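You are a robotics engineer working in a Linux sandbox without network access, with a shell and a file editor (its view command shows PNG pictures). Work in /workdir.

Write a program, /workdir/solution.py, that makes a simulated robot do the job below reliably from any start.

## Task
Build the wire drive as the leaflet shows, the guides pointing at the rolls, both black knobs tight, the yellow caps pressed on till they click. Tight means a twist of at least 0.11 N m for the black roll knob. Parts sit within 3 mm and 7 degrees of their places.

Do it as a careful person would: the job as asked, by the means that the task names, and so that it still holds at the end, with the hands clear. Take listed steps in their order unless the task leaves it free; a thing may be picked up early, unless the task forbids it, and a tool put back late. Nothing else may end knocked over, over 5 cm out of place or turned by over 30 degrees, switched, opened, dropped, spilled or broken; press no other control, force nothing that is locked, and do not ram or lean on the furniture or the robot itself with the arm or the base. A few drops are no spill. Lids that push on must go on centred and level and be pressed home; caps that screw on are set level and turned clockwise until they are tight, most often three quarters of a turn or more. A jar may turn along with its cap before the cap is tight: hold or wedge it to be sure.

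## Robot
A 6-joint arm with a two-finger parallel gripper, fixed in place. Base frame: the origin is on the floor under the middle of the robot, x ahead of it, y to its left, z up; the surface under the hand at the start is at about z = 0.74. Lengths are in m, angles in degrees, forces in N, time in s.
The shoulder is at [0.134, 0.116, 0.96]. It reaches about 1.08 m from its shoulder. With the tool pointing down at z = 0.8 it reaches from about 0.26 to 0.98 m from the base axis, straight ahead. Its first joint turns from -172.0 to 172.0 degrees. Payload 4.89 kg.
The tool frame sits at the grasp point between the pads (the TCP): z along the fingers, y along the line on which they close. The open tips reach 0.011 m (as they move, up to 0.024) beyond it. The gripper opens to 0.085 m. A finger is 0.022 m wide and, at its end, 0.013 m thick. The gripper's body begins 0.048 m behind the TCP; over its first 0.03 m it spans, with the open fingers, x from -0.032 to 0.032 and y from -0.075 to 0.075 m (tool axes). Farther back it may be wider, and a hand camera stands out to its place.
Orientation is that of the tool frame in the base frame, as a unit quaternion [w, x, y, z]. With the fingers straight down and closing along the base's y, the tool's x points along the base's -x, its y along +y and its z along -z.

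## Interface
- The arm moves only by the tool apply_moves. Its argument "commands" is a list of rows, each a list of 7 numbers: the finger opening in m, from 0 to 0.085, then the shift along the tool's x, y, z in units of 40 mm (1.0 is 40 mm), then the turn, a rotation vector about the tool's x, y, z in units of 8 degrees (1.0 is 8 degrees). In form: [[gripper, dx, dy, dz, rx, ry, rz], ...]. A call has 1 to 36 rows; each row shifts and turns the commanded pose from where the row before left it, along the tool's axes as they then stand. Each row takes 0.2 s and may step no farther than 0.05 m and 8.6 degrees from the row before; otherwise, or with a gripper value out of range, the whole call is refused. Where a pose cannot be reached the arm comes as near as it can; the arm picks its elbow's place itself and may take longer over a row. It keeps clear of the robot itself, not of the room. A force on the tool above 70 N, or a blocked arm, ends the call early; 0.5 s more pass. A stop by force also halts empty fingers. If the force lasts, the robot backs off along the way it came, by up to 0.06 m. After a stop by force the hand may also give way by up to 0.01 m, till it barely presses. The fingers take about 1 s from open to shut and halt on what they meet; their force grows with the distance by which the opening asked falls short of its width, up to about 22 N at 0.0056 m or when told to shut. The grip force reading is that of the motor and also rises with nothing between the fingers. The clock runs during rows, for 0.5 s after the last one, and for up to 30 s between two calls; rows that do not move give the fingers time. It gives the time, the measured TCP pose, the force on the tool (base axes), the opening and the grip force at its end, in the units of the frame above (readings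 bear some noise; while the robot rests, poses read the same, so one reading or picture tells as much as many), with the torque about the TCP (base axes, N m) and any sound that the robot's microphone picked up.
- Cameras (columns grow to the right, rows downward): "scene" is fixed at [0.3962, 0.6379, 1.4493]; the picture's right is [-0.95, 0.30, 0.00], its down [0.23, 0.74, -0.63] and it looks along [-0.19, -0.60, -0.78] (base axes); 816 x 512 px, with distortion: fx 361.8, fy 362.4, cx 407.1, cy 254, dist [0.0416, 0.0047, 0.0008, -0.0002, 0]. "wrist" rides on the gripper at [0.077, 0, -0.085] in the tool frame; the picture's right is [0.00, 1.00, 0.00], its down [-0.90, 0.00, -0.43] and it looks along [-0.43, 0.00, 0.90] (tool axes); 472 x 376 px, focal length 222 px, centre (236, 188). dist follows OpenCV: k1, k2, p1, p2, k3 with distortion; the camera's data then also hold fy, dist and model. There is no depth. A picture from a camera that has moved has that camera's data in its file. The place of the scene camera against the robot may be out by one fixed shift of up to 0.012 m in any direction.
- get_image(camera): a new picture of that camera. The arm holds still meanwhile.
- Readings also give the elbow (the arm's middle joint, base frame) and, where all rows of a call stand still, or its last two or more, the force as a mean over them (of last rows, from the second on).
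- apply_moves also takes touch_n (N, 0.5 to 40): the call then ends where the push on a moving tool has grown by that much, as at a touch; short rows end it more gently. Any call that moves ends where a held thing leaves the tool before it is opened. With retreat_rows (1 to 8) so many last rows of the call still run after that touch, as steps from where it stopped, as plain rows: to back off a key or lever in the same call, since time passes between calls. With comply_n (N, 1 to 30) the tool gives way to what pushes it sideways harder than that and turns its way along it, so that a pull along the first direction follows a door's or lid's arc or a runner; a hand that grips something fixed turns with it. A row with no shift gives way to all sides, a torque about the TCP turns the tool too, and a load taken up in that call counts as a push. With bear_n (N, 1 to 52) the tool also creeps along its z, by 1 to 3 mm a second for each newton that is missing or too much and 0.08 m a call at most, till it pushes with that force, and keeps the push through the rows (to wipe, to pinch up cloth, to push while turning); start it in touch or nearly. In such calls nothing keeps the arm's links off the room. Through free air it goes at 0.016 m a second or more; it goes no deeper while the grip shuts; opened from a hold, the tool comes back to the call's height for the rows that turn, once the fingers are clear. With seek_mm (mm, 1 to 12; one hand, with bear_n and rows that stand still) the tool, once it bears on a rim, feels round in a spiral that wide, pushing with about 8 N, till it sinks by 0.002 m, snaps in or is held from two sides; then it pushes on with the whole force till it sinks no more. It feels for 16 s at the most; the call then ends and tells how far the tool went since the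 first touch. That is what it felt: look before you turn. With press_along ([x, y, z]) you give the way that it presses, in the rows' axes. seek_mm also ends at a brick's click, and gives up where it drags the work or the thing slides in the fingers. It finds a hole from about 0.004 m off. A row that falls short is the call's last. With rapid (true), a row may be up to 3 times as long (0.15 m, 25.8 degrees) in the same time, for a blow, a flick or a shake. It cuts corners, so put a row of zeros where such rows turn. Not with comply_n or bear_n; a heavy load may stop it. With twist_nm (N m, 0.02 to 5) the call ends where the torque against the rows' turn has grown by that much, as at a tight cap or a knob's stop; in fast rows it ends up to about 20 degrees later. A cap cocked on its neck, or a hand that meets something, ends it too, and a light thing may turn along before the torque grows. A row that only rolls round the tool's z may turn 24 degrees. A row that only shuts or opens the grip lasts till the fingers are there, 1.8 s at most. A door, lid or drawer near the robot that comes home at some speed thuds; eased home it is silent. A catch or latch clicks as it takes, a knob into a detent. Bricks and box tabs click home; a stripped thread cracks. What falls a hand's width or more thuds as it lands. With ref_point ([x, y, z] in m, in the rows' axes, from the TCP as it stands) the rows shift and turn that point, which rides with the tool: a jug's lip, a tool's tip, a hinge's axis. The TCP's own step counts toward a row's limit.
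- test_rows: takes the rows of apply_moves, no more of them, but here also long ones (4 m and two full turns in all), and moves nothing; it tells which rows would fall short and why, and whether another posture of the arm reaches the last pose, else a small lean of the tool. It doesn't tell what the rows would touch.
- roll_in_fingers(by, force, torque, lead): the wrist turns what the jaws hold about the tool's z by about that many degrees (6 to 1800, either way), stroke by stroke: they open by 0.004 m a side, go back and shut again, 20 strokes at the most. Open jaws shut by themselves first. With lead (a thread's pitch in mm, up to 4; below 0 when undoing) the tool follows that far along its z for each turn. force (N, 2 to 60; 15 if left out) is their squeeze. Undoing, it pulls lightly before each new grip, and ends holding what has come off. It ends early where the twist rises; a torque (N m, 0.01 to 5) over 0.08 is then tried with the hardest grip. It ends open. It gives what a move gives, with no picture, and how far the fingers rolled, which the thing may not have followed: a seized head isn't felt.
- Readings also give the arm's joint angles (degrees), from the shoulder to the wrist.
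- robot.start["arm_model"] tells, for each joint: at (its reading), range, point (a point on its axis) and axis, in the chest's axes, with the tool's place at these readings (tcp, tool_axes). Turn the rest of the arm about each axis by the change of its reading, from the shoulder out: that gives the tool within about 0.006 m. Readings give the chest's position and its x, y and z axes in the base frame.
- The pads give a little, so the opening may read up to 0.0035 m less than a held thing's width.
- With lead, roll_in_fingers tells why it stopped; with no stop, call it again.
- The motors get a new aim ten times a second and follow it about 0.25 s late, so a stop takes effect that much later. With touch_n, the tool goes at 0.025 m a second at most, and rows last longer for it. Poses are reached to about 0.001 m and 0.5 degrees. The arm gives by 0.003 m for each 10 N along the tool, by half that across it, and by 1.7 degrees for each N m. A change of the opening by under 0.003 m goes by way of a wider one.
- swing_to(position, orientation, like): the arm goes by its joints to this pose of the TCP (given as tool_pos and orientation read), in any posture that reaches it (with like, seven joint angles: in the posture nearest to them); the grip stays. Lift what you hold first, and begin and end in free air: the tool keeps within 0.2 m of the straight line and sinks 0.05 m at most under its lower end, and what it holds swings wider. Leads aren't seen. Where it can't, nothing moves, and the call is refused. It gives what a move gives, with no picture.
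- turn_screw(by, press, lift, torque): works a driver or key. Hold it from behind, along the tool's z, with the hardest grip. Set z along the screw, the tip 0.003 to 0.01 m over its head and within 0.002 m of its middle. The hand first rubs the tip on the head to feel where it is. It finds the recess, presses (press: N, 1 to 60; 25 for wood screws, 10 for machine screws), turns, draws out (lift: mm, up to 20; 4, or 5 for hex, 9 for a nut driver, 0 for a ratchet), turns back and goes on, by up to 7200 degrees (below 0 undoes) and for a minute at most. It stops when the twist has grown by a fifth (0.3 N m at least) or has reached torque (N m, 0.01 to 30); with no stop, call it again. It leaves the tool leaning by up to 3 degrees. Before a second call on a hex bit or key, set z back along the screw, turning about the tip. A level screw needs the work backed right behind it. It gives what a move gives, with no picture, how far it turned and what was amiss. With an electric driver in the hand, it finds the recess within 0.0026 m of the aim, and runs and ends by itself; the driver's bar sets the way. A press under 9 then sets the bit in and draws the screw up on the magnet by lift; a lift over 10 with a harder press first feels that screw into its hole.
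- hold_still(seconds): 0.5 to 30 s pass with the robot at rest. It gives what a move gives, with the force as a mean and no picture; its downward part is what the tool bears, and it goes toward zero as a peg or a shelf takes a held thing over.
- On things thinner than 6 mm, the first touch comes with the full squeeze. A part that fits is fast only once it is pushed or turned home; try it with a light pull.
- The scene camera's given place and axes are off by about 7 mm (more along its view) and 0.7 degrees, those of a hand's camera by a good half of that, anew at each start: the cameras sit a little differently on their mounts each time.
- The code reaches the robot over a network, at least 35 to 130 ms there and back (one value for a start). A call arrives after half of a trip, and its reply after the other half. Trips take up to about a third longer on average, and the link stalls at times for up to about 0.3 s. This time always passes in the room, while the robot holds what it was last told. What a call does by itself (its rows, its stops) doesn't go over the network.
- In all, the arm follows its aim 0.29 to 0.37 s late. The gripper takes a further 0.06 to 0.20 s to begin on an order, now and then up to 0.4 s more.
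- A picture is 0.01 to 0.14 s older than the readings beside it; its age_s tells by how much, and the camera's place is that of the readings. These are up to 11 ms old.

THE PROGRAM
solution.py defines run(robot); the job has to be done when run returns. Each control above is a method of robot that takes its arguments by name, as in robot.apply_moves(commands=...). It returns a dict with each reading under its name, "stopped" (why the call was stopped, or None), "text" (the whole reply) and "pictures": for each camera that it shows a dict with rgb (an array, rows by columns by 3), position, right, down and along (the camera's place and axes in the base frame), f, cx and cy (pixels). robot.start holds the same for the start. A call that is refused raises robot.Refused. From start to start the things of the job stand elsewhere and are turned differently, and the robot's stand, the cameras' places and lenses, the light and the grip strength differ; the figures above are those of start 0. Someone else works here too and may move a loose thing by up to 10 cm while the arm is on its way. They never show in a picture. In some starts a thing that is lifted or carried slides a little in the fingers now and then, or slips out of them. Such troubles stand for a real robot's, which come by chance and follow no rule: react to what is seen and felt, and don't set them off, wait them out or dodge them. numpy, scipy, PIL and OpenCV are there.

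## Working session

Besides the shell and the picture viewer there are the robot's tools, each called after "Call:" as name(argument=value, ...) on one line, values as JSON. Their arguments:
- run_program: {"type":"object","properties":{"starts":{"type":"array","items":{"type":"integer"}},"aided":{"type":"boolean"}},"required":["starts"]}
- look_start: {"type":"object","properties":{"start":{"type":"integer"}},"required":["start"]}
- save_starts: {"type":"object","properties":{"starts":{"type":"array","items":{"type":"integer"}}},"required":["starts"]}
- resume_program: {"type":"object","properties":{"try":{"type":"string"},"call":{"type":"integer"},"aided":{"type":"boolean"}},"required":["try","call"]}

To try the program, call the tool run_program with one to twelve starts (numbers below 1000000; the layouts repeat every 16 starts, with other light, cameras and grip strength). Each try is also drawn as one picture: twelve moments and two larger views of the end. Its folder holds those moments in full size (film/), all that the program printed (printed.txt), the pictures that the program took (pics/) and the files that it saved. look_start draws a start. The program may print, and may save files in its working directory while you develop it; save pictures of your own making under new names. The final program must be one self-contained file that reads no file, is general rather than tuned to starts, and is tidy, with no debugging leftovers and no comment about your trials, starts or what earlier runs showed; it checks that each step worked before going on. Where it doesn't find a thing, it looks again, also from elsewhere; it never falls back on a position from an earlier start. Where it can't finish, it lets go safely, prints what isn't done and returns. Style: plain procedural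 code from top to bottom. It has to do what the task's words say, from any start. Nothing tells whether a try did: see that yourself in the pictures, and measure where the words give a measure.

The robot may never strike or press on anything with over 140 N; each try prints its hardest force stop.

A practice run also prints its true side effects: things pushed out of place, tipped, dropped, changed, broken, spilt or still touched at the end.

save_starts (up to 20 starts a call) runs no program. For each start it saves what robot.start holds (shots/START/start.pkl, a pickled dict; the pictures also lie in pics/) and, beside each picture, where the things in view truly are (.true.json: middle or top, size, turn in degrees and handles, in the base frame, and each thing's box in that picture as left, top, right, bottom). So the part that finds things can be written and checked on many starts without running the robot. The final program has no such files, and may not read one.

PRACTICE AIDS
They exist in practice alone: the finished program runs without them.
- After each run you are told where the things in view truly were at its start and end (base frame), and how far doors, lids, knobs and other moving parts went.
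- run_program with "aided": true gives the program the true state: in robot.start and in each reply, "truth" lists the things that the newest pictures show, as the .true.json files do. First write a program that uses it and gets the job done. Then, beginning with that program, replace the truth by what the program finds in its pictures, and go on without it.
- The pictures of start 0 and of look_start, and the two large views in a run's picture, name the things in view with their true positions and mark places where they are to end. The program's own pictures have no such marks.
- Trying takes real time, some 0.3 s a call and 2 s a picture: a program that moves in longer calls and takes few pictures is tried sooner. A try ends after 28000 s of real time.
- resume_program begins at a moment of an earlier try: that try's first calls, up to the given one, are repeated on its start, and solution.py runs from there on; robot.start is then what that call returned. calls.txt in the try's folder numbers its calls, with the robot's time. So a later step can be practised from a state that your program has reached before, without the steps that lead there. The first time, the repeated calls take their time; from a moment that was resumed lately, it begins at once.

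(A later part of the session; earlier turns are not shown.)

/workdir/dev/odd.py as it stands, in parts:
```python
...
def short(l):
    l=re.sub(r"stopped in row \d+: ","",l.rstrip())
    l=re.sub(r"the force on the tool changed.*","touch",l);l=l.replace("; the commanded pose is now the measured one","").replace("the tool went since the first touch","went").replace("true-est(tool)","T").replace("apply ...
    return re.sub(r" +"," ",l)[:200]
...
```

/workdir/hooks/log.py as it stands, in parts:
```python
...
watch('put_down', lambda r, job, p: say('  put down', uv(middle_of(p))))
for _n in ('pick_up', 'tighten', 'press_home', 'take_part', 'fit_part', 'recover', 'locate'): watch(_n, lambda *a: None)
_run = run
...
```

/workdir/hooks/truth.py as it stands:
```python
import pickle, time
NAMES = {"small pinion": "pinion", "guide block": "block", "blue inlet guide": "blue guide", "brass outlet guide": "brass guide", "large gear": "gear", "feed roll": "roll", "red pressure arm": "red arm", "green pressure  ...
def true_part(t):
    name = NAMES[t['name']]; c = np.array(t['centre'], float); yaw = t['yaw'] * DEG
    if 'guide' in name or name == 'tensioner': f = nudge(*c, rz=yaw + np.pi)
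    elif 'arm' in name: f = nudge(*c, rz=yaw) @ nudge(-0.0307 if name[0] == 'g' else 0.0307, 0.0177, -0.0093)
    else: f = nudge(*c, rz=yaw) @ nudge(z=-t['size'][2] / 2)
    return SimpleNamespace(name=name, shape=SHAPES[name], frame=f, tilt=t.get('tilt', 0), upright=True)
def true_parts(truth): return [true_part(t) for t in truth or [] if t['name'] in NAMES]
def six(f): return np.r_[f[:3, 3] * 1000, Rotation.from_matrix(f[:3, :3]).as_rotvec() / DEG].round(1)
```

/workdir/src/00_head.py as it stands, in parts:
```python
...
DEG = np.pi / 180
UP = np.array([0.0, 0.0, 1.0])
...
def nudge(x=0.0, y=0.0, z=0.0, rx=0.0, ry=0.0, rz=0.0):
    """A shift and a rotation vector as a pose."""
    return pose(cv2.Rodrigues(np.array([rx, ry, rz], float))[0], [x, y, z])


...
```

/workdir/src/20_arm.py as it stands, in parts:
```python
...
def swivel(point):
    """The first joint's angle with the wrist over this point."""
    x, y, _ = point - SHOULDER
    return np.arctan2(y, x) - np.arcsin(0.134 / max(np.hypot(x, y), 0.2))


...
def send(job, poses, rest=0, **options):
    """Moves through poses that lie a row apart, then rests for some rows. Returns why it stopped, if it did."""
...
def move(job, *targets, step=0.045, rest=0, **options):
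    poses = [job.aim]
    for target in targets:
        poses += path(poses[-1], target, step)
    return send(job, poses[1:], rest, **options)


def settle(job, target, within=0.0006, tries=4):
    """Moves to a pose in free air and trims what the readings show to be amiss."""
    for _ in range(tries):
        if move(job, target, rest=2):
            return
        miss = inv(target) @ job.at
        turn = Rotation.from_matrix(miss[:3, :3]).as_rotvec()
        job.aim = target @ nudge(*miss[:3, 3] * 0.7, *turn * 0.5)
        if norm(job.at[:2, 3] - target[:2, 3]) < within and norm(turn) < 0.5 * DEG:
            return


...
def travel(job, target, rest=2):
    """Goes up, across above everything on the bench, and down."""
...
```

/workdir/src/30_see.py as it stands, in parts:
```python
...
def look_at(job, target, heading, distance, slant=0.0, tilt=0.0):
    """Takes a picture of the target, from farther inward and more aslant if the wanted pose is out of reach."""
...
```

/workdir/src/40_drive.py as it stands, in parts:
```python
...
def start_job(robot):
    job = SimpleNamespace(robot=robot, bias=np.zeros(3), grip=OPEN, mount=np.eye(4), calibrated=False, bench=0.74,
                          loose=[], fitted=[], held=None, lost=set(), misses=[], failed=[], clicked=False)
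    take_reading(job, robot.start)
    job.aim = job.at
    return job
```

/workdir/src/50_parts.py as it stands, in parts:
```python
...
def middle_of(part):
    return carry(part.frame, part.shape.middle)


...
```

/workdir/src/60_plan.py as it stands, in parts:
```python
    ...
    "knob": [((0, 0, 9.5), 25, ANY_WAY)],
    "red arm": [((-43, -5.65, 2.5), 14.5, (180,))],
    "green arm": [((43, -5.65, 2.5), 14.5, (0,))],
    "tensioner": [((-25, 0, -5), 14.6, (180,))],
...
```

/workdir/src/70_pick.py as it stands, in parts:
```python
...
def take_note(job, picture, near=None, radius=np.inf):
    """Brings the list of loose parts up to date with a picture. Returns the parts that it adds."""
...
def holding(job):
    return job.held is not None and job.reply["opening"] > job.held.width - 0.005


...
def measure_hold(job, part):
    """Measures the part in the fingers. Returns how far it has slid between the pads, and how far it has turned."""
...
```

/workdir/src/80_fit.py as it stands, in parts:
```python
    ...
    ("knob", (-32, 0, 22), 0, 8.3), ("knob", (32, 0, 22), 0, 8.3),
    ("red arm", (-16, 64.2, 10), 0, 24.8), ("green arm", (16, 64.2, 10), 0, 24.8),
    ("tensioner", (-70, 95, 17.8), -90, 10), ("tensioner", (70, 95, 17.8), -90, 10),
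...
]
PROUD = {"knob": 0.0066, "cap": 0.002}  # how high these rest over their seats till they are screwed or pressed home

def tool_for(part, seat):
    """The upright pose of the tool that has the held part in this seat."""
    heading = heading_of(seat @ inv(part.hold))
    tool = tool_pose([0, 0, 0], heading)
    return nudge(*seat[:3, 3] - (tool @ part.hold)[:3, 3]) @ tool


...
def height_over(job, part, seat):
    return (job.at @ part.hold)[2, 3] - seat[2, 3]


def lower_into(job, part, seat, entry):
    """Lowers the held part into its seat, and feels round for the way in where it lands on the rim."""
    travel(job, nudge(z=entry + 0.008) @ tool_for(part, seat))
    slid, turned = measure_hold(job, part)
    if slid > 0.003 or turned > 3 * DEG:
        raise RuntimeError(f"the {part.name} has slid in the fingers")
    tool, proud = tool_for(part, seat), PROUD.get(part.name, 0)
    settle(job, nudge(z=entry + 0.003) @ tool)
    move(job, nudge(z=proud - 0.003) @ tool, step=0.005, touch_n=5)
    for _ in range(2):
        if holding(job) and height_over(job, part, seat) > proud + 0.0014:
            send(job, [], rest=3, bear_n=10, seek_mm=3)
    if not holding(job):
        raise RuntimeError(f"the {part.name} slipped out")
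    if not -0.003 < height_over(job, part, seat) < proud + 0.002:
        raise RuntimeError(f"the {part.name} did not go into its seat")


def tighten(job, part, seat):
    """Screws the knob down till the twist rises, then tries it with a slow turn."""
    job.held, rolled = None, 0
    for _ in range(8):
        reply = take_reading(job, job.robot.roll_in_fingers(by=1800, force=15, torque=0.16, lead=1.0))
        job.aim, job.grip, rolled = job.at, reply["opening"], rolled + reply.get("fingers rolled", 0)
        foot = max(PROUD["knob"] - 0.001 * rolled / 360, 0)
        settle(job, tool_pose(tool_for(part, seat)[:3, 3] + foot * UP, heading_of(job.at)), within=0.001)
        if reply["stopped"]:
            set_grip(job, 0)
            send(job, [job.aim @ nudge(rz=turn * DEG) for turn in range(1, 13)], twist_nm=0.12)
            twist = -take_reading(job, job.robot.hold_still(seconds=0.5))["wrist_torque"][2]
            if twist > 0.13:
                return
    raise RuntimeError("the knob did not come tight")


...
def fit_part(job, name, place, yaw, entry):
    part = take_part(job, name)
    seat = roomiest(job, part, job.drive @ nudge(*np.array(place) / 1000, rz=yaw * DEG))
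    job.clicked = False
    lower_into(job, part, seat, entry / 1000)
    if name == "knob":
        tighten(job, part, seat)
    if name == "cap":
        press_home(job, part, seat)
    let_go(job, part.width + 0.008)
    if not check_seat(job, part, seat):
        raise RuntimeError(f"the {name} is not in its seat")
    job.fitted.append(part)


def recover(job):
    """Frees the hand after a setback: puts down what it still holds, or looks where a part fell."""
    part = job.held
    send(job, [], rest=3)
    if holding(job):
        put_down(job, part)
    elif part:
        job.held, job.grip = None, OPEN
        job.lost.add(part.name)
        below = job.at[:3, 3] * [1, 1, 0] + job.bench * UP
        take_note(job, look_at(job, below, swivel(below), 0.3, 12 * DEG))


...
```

```bash
cd /workdir; for s in 32 33 34 36 37 41 43 46; do awk '/hold slid/{buf=""} /touch_n.: 5|seek_mm/{ match($0,/uv \[[^]]*\]/); u=substr($0,RSTART,RLENGTH); match($0,/F \[[^]]*\]/); f=substr($0,RSTART,RLENGTH); buf=buf ((index($0,"seek_mm"))?" SEEK ":" T ") u " " f} /lowered/{match($0,/\[.*\]/); low=substr($0,RSTART,RLENGTH)} /SEAT/{if (index(buf,"SEEK")) print "'$s'", $4, buf, low}' runs/015_start$s/log.txt | tr -s ' '; done
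```

```text
32 block T uv [-2. 16. 44.] F [0.5, 0.5, 0.5] SEEK uv [-1. 18. 37.] F [0.1, 0.2, 0.2] [ 1. 0.6 -0.2 0.2 -0.2 0.2]
32 gear T uv [-33. -2. 41.] F [-0.7, 0.0, -1.9] SEEK uv [-33. -1. 35.] F [0.2, 0.0, 0.2] [ 0.3 0.4 -0.1 0.2 0.3 0.4]
32 gear T uv [35. 1. 57.] F [0.3, -0.3, 0.4] SEEK uv [33. -0. 35.] F [-0.1, -0.2, 0.5] [-0.3 0.7 0.2 0. 0.5 -0.3]
32 roll T uv [30. -1. 47.] F [0.2, -0.3, -0.2] SEEK uv [32. -2. 35.] F [1.2, 1.4, 1.3] [ 0.6 -0.9 -0.6 -0.3 1. 0. ]
32 blue T uv [-109. 17. 40.] F [0.3, 0.3, 0.7] SEEK uv [-111. 16. 33.] F [0.1, -0.3, 1.1] [-1.2 -0.4 0.1 0.2 -2. 1. ]
32 red T uv [-60. 57. 38.] F [1.2, -0.2, -0.5] SEEK uv [-59. 58. 38.] F [1.3, 1.5, 0.6] SEEK uv [-60. 58. 38.] F [-0.8, -0.9, 1.0] [ 0.1 0.6 1.6 -0.2 -0.6 -0.3]
32 tensioner T uv [-70. 118. 44.] F [1.3, -0.6, 0.7] SEEK uv [-71. 119. 37.] F [-0.3, -0.6, 0.5] [-0.6 -0.3 -0.2 0.3 0.2 1.6]
32 tensioner T uv [ 70. 120. 41.] F [0.1, 3.1, -1.9] SEEK uv [ 68. 121. 36.] F [-12.7, -6.0, 8.2] [-1.4 -0.2 -1.1 1.8 -2.1 0.7]
33 roll T uv [-32. -0. 46.] F [0.2, 0.0, -0.4] SEEK uv [-32. -1. 33.] F [0.2, 0.5, 1.5] [-0.6 0.2 -2. 0.9 -0.4 -0.5]
33 roll T uv [32. -2. 47.] F [0.2, -0.4, -1.1] SEEK uv [34. -2. 33.] F [-0.4, 1.7, 1.1] [-0.6 -0.9 -2. 1.1 -0.8 -0.3]
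33 blue T uv [-108. 18. 40.] F [-0.6, 0.3, 0.1] SEEK uv [-110. 17. 33.] F [0.1, -1.3, 0.3] [-0.8 -1. -1.2 -0. -0.4 0.4]
33 brass T uv [109. 17. 42.] F [1.1, -0.1, -0.1] SEEK uv [110. 17. 37.] F [0.9, -0.2, 1.9] [ 0.3 -0.7 0.4 -0.7 -0.1 0.6]
33 red T uv [-60. 57. 38.] F [0.9, -0.9, 0.2] SEEK uv [-59. 57. 37.] F [0.8, 0.6, 0.4] [ 1.4 -1. 1.2 0.2 -0. -0.9]
33 green T uv [60. 58. 62.] F [0.0, -0.4, -1.0] SEEK uv [61. 58. 37.] F [-0.5, 1.1, 0.3] [-0.3 -0.9 1.2 0.3 0.6 0.7]
33 tensioner T uv [-70. 117. 45.] F [-0.2, -0.4, 0.9] SEEK uv [-71. 118. 37.] F [0.5, -0.1, 1.9] [-0.7 -0.6 -0.1 0.6 -0.4 0.2]
34 pinion T uv [ 1. -21. 57.] F [-0.7, -0.2, -0.2] SEEK uv [ 1. -21. 36.] F [0.4, 0.8, 0.5] [ 0.2 -0. -0.4 0.7 -0. 0.2]
34 gear T uv [33. 3. 57.] F [-0.1, 0.3, -0.4] SEEK uv [32. 0. 34.] F [0.4, -0.2, -0.6] [-0.5 -0.6 0.1 0.1 0.1 -0.4]
34 roll T uv [-32. 1. 46.] F [0.3, -0.2, 0.1] SEEK uv [-32. 0. 34.] F [1.0, -0.6, 0.2] [-0.8 -0. -0.2 1. 0.1 -1.4]
34 roll T uv [33. 1. 46.] F [0.8, -0.2, -0.5] SEEK uv [32. 1. 35.] F [0.8, 0.5, 0.9] [ 0.1 0.1 0.5 0.2 -0.6 0. ]
34 brass T uv [110. 20. 42.] F [0.7, 0.7, -0.7] SEEK uv [110. 19. 34.] F [0.6, 0.4, 0.0] [-1.2 0.1 -1. -0.1 0.1 0.2]
34 red T uv [-57. 60. 38.] F [-0.6, 0.1, -1.2] SEEK uv [-57. 59. 37.] F [-0.1, 1.7, -0.7] SEEK uv [-58. 60. 37.] F [2.7, 11.4, 6.7] [ 0.8 -0.8 1.6 1.1 -0.2 -2. ]
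34 green T uv [60. 60. 38.] F [-1.4, -1.2, -0.3] SEEK uv [60. 59. 38.] F [1.0, -0.5, -0.4] SEEK uv [60. 58. 38.] F [0.1, 1.5, -1.2] [-0.5 -0.7 1.8 0.4 0.7 -0.3]
36 block T uv [ 1. 18. 44.] F [1.3, -1.1, -0.4] SEEK uv [ 2. 17. 37.] F [1.1, 1.3, 1.5] [-0.8 0.5 0. -0.8 -0.5 0.2]
36 roll T uv [-32. -1. 47.] F [-0.7, -0.8, 0.5] SEEK uv [-32. -0. 35.] F [-0.4, 0.3, 1.2] [-0.1 0.5 0.6 -0.1 0.1 -0.2]
36 roll T uv [33. 1. 48.] F [0.5, -0.4, 0.2] SEEK uv [32. -0. 37.] F [0.0, -1.3, 0.3] [-0.1 1. 0.6 0.4 -0.3 -0.1]
36 blue T uv [-108. 18. 40.] F [0.1, -0.4, 1.8] SEEK uv [-109. 17. 34.] F [-0.6, -0.7, 1.1] [-0.8 -0.8 0. 0.4 -0.8 -0. ]
36 brass T uv [110. 18. 37.] F [1.8, -3.0, -2.9] SEEK uv [111. 19. 34.] F [7.5, 2.7, 6.4] [-1.2 -0.5 -0.1 -0.1 -1.4 2.2]
37 block T uv [ 1. 19. 45.] F [1.3, 0.7, 0.7] SEEK uv [-0. 19. 38.] F [0.3, -0.3, 0.9] [ 1.2 0.4 0.1 -0.3 -0.1 -0. ]
37 roll T uv [32. 0. 48.] F [-0.2, 0.1, 0.4] SEEK uv [33. -2. 36.] F [-1.2, 1.6, 1.7] [-0.8 -1.1 -0.2 1. -1.9 0. ]
37 blue T uv [-108. 19. 42.] F [-0.8, 0.1, 1.3] SEEK uv [-110. 19. 36.] F [1.5, 0.2, 0.6] [-0.7 -0.5 0.6 0.4 -1.3 0.1]
37 tensioner T uv [-71. 119. 46.] F [0.6, -0.3, 0.8] SEEK uv [-70. 120. 39.] F [-0.3, 0.1, 0.7] [-0.3 0. 0.2 0.1 -0.7 0.1]
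37 tensioner T uv [ 70. 119. 46.] F [-0.8, 0.5, 0.7] SEEK uv [ 69. 120. 39.] F [0.1, 0.1, 0.8] [-0.6 -0.6 0.6 0. -0.7 0. ]
41 block T uv [ 1. 18. 44.] F [0.3, -0.2, -0.6] SEEK uv [-1. 18. 37.] F [-0.5, -1.5, 0.4] [ 0.7 -0.4 0.4 0.1 1.5 -0. ]
41 roll T uv [-32. -0. 46.] F [0.0, 0.7, -0.4] SEEK uv [-32. 1. 34.] F [-2.0, 0.9, 1.0] [ 0.5 -1.3 -0.6 0.6 -0. -0.4]
41 roll T uv [34. -0. 47.] F [0.7, -0.4, 0.5] SEEK uv [33. -0. 35.] F [-0.5, -0.3, 1.4] [-0.3 -0.1 0.5 -0.6 0.1 -0.3]
41 blue T uv [-108. 18. 41.] F [0.3, 0.7, 1.2] SEEK uv [-109. 19. 34.] F [-0.4, 0.3, 0.8] [-1. 0.5 -0.6 -0. -0.3 -0.2]
41 brass T uv [109. 18. 43.] F [0.1, -0.5, 0.2] SEEK uv [110. 17. 36.] F [0.8, 1.5, 0.8] [-0.5 0.1 0.5 -0.4 -0.7 -0.4]
41 green T uv [60. 58. 60.] F [-0.1, -0.1, -0.4] SEEK uv [59. 57. 36.] F [0.0, 0.6, 0.9] [-1.4 -0.2 0.9 -0.3 0. -1.3]
43 pinion T uv [ -1. -21. 59.] F [0.5, -0.6, 0.6] SEEK uv [ -1. -21. 37.] F [0.2, -0.9, 0.8] [-0.3 -0.4 -0.1 0.4 -0.4 -0.1]
43 roll T uv [-35. 1. 47.] F [1.1, -0.6, 0.7] SEEK uv [-34. -0. 34.] F [0.5, -0.5, 2.0] [ 1.2 1.1 -0.9 0.7 -0.9 -0.4]
43 blue T uv [-110. 19. 41.] F [0.4, -0.3, 0.2] SEEK uv [-111. 18. 34.] F [-0.4, -0.2, 1.6] [-0.6 -0.3 -0.3 0.2 -1.4 0.4]
43 green T uv [57. 59. 61.] F [0.5, -0.6, -0.7] SEEK uv [58. 59. 37.] F [-1.3, 1.3, 0.7] [ 0.1 -0.7 0.7 0.3 -0.1 1.5]
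43 tensioner T uv [-71. 119. 44.] F [1.6, 2.1, -1.1] SEEK uv [-71. 121. 37.] F [-1.9, -4.9, 5.0] [-1.7 0.6 -0.3 0.4 -1.9 -0. ]
43 tensioner T uv [ 69. 119. 44.] F [-1.4, 0.6, -0.6] SEEK uv [ 70. 118. 37.] F [-0.5, 0.9, 0.8] [ 0.6 1.1 -0.3 -0.6 0. -0.2]
46 block T uv [-1. 19. 44.] F [0.8, -0.6, 0.5] SEEK uv [-2. 20. 38.] F [-0.6, -0.8, 0.1] [ 0.5 0.6 -0.2 -0.5 -0.9 0.3]
46 roll T uv [-32. 0. 47.] F [0.2, 0.1, -0.5] SEEK uv [-32. 0. 34.] F [-0.1, -0.3, 0.5] [ 0.2 -0.7 -1.1 -0.1 -0.2 -0.2]
46 blue T uv [-109. 19. 41.] F [0.2, -1.0, 0.7] SEEK uv [-111. 20. 34.] F [0.3, -0.7, -0.1] [-0.8 0.6 -1. -0. -0.9 -0.2]
46 green T uv [59. 59. 62.] F [-0.3, 0.3, -1.4] SEEK uv [58. 59. 37.] F [0.9, -0.6, 0.7] [-0.7 0.2 0.9 0. 0.5 -0.8]
```

```bash
cd /workdir; grep -h "SEAT \(blue\|brass\|tens\)" runs/015_*/log.txt | sed 's/true-est(tool)/T/' | cut -d' ' -f3- | tr -s ' ' | sort -k3,3 | cut -c1-110 | head -50
```

```text
 SEAT tensioner True s0.45 [-0. 0.2 -0.3 0.5] T [ 0.9 -0.8 0.1] dyaw -1 tilt=0 cpu 76
 SEAT tensioner True s0.46 [-0.1 -0.5 -0.7 -1. ] T [-1.1 -0.3 -0.2] dyaw 0 tilt=0 cpu 110
 SEAT tensioner True s0.47 [ 0.1 -0.1 -0.7 -0.6] T [ 0.5 -1. -0.1] dyaw 1 tilt=0 cpu 86
 SEAT tensioner True s0.49 [-0.5 -0.5 -0.4 -0.3] T [-1.1 -0.3 -0.2] dyaw 0 tilt=0 cpu 108
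 SEAT tensioner True s0.50 [-0.1 -0.5 -0.7 -0. ] T [ 1.7 -0.1 0.1] dyaw 0 tilt=0 cpu 74
 SEAT tensioner True s0.52 [-0. 0.7 -1.1 0.3] T [ 0.9 0.4 -0.2] dyaw -0 tilt=0 cpu 75
#163 SEAT blue guide True s0.53 [-0. -0.4 0.5 0.2] T [ 0.7 0.9 -0.5] dyaw 0 tilt=0 cpu 63
#167 SEAT blue guide True s0.45 [ 0. -0.6 0.5 -0.2] T [ 0.7 2. -0.4] dyaw 0 tilt=0 cpu 57
#169 SEAT blue guide True s0.41 [-0.2 0.4 0.5 0.4] T [-0.6 -1.3 -0.7] dyaw -0 tilt=0 cpu 52
#169 SEAT blue guide True s0.46 [-0.2 -0.3 0.5 -0.4] T [-0.4 0. -0.7] dyaw 0 tilt=0 cpu 60
#170 SEAT blue guide True s0.56 [ 0.1 0.1 0.1 -0.5] T [-0.2 1.7 -0.5] dyaw 1 tilt=0 cpu 57
#180 SEAT blue guide True s0.49 [-0.2 0.6 0.7 -0.7] T [ 0.2 -0.5 -0.6] dyaw 0 tilt=0 cpu 65
#187 SEAT blue guide True s0.51 [-0.1 0. 0.6 0.6] T [-0.8 -0.1 -0.7] dyaw 1 tilt=0 cpu 63
#222 SEAT blue guide True s0.44 [-0.2 -0.4 0.5 -0.2] T [ 0.9 -0.8 -0.7] dyaw 0 tilt=0 cpu 92
#188 SEAT brass guide True s0.41 [-0.1 -0.3 -0. -0.4] T [ 0.8 0.7 -0.7] dyaw 0 tilt=0 cpu 61
#189 SEAT brass guide True s0.32 [-0.3 -0.1 0.7 0.5] T [-3.8 -0.5 -3.5] dyaw 0 tilt=20 cpu 59
#189 SEAT brass guide True s0.44 [ 0.1 -0.3 -0.3 -1.1] T [ 0.6 0.2 -0.6] dyaw -0 tilt=0 cpu 54
#203 SEAT brass guide True s0.57 [-0.1 -0.4 -0. 1.3] T [-0.6 -0.6 -0.5] dyaw 1 tilt=90 cpu 70
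#206 SEAT brass guide True s0.50 [ 0.2 -0.3 -0.3 0.4] T [ 1.3 -1.2 -0.7] dyaw -0 tilt=0 cpu 65
#220 SEAT brass guide True s0.56 [-0.2 -0.6 -0. -1. ] T [-0.4 -0.8 -0.6] dyaw -1 tilt=180 cpu 75
#230 SEAT brass guide True s0.18 [-0. -0.8 0.1 0.2] T [10.3 -0.4 0.7] dyaw -2 tilt=29 cpu 62
#244 SEAT brass guide True s0.51 [-0.2 -0.2 0.2 0.8] T [-1.2 0.8 -0.8] dyaw 0 tilt=0 cpu 95
#313 SEAT tensioner True s0.54 [ 0.2 -0.2 -0.9 1.1] T [1.4 0.3 0. ] dyaw 2 tilt=0 cpu 67
#324 SEAT tensioner True s0.40 [-0.2 -0.6 -0.3 -0.5] T [-1. 0.3 -0.2] dyaw 0 tilt=0 cpu 75
#333 SEAT tensioner True s0.56 [-0.2 -0.5 -1.1 0.1] T [1.3 0.3 0. ] dyaw 1 tilt=0 cpu 69
#341 SEAT tensioner True s0.41 [ 0.2 0.4 -0.3 -0.5] T [-0.5 -0.4 -0.1] dyaw -0 tilt=0 cpu 64
#350 SEAT tensioner True s0.47 [-0.1 0.5 -0.1 0.1] T [ 0.3 0.4 -0.2] dyaw -0 tilt=0 cpu 74
#350 SEAT tensioner True s0.53 [ 0.2 0.2 -0.9 -0.5] T [ 1.3 -0.3 -0.1] dyaw 0 tilt=0 cpu 85
#358 SEAT tensioner True s0.38 [ 0.3 -0.3 -0.4 -0.5] T [-1. 0.3 -0.2] dyaw 0 tilt=0 cpu 79
#379 SEAT tensioner True s0.38 [ 0.1 -0.3 -0.3 -0.2] T [-0.4 0.6 -0.2] dyaw -0 tilt=0 cpu 67
```

```bash
cd /workdir; python3 - <<'EOF'
import re
p='src/60_plan.py';s=open(p).read()
s=s.replace('((-43, -5.65','((-47, -5.65').replace('((43, -5.65','((47, -5.65');open(p,'w').write(s)
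p='src/20_arm.py';s=open(p).read()
s=s.replace('miss[:3, 3] * 0.7','miss[:3, 3] * 0.5');open(p,'w').write(s)
p='src/80_fit.py';s=open(p).read()
s=s.replace('("red arm", (-16, 64.2, 10), 0, 24.8), ("green arm", (16, 64.2, 10), 0, 24.8)','("red arm", (-16, 64.2, 10.8), 0, 24), ("green arm", (16, 64.2, 10.8), 0, 24)')
s=s.replace('''PROUD = {''','''RODS = ("blue guide", "brass guide", "tensioner")
PROUD = {''')
a=s.index('def lower_into');b=s.index('def tighten')
s=s[:a]+'''def bring_over(job, part, seat, entry):
    """Carries the part to just over its seat and makes sure that it has kept its place in the fingers."""
    before = part.support
    travel(job, nudge(z=entry + 0.008) @ tool_for(part, seat))
    slid, turned = measure_hold(job, part)
    doubt = max(slid / 0.0013, turned / (2.5 * DEG), 0.7 * before / (part.support + 0.01))
    if doubt > 1 + 0.25 * job.setbacks:
        raise RuntimeError(f"the {part.name} has slid in the fingers")


def lay_in(job, part, seat, entry):
    """Lands a rod's gripped end on the rim of its cradle, then draws it back, so that its waist drops in.
    Its free end must not land there, or it would swing up between the pads."""
    tool, ahead = tool_for(part, seat), seat[:3, 0] / 1000
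    settle(job, nudge(*1.5 * ahead + (entry + 0.003) * UP) @ tool)
    move(job, nudge(*1.5 * ahead - 0.003 * UP) @ tool, step=0.003, touch_n=3)
    if holding(job) and height_over(job, part, seat) > 0.0014:
        shifts = np.r_[0.2:3.7:0.2, 3.3:1.7:-0.3]
        send(job, [nudge(*-shift * ahead) @ job.aim for shift in shifts], rest=3, bear_n=3)


def lower_into(job, part, seat, entry):
    """Lowers the held part into its seat, and feels round for the way in where it lands on the rim."""
    tool, proud = tool_for(part, seat), PROUD.get(part.name, 0)
    if part.name in RODS:
        lay_in(job, part, seat, entry)
    else:
        settle(job, nudge(z=entry + 0.003) @ tool)
        move(job, nudge(z=proud - 0.003) @ tool, step=0.005, touch_n=4)
    for _ in range(2):
        if holding(job) and height_over(job, part, seat) > proud + 0.0014:
            send(job, [], rest=3, bear_n=8, seek_mm=3)
    if not holding(job):
        raise RuntimeError(f"the {part.name} slipped out")
    if not -0.003 < height_over(job, part, seat) < proud + 0.002:
        raise RuntimeError(f"the {part.name} did not go into its seat")
    before = part.support
    slid, turned = measure_hold(job, part)


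'''+s[b:]
s=s.replace('''    lower_into(job, part, seat, entry / 1000)
''','''    bring_over(job, part, seat, entry / 1000)
    lower_into(job, part, seat, entry / 1000)
''')
s=s.replace('''        below = job.at[:3, 3] * [1, 1, 0] + job.bench * UP
        take_note(job, look_at(job, below, swivel(below), 0.3, 12 * DEG))
''','''        way = np.array([middle_of(part), job.at[:3, 3]]) * [1, 1, 0] + job.bench * UP
        for spot in np.linspace(*way, int(norm(way[1] - way[0]) / 0.15) + 1):
            known = sum(other.name == part.name for other in job.loose)
            take_note(job, look_at(job, spot, swivel(spot), 0.28, 12 * DEG))
            if sum(other.name == part.name for other in job.loose) > known:
                return
''')
s=s.replace('''    for _ in range(8):
        try:
            recover(job)''','''    for job.setbacks in range(8):
        try:
            recover(job)''')
open(p,'w').write(s)
p='src/40_drive.py';s=open(p).read()
s=s.replace('failed=[], clicked=False)','failed=[], clicked=False, setbacks=0)');open(p,'w').write(s)
p='hooks/log.py';s=open(p).read()
s=s.replace("for _n in ('pick_up',","for _n in ('bring_over', 'pick_up',");open(p,'w').write(s)
EOF
dev/build.sh hooks/truth.py hooks/log.py; OMP_NUM_THREADS=1 timeout 500 python3 dev/t11.py 2>&1 | tail -8
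```

```text
1389 solution.py
13 0.5

14 2.0
   pinion uv[-105.  -67.] yaw58 r0.42 F t0 w16 o23 m6 out[-0. 12. 22.] tips[ 0.  0. 11.] 0.5s
   tensioner uv[166.  82.] yaw22 r0.57 fetch t0 w14 o28 m14 out[-0.  0. 22.] tips[ 8. -0. -5.] 0.6s -> [0.44 0.09] tilt 0 0.0s
15 0.9
   gear uv[-152.  -36.] yaw-6 r0.48 F t0 w18 o32 m12 out[-8.  8. 22.] tips[-0. -0. 10.] 0.2s
   tensioner uv[327. 239.] yaw-57 r0.79 F t0 w15 o29 m8 out[-0. -0. 22.] tips[-25.   0.  -5.] 0.0s
```

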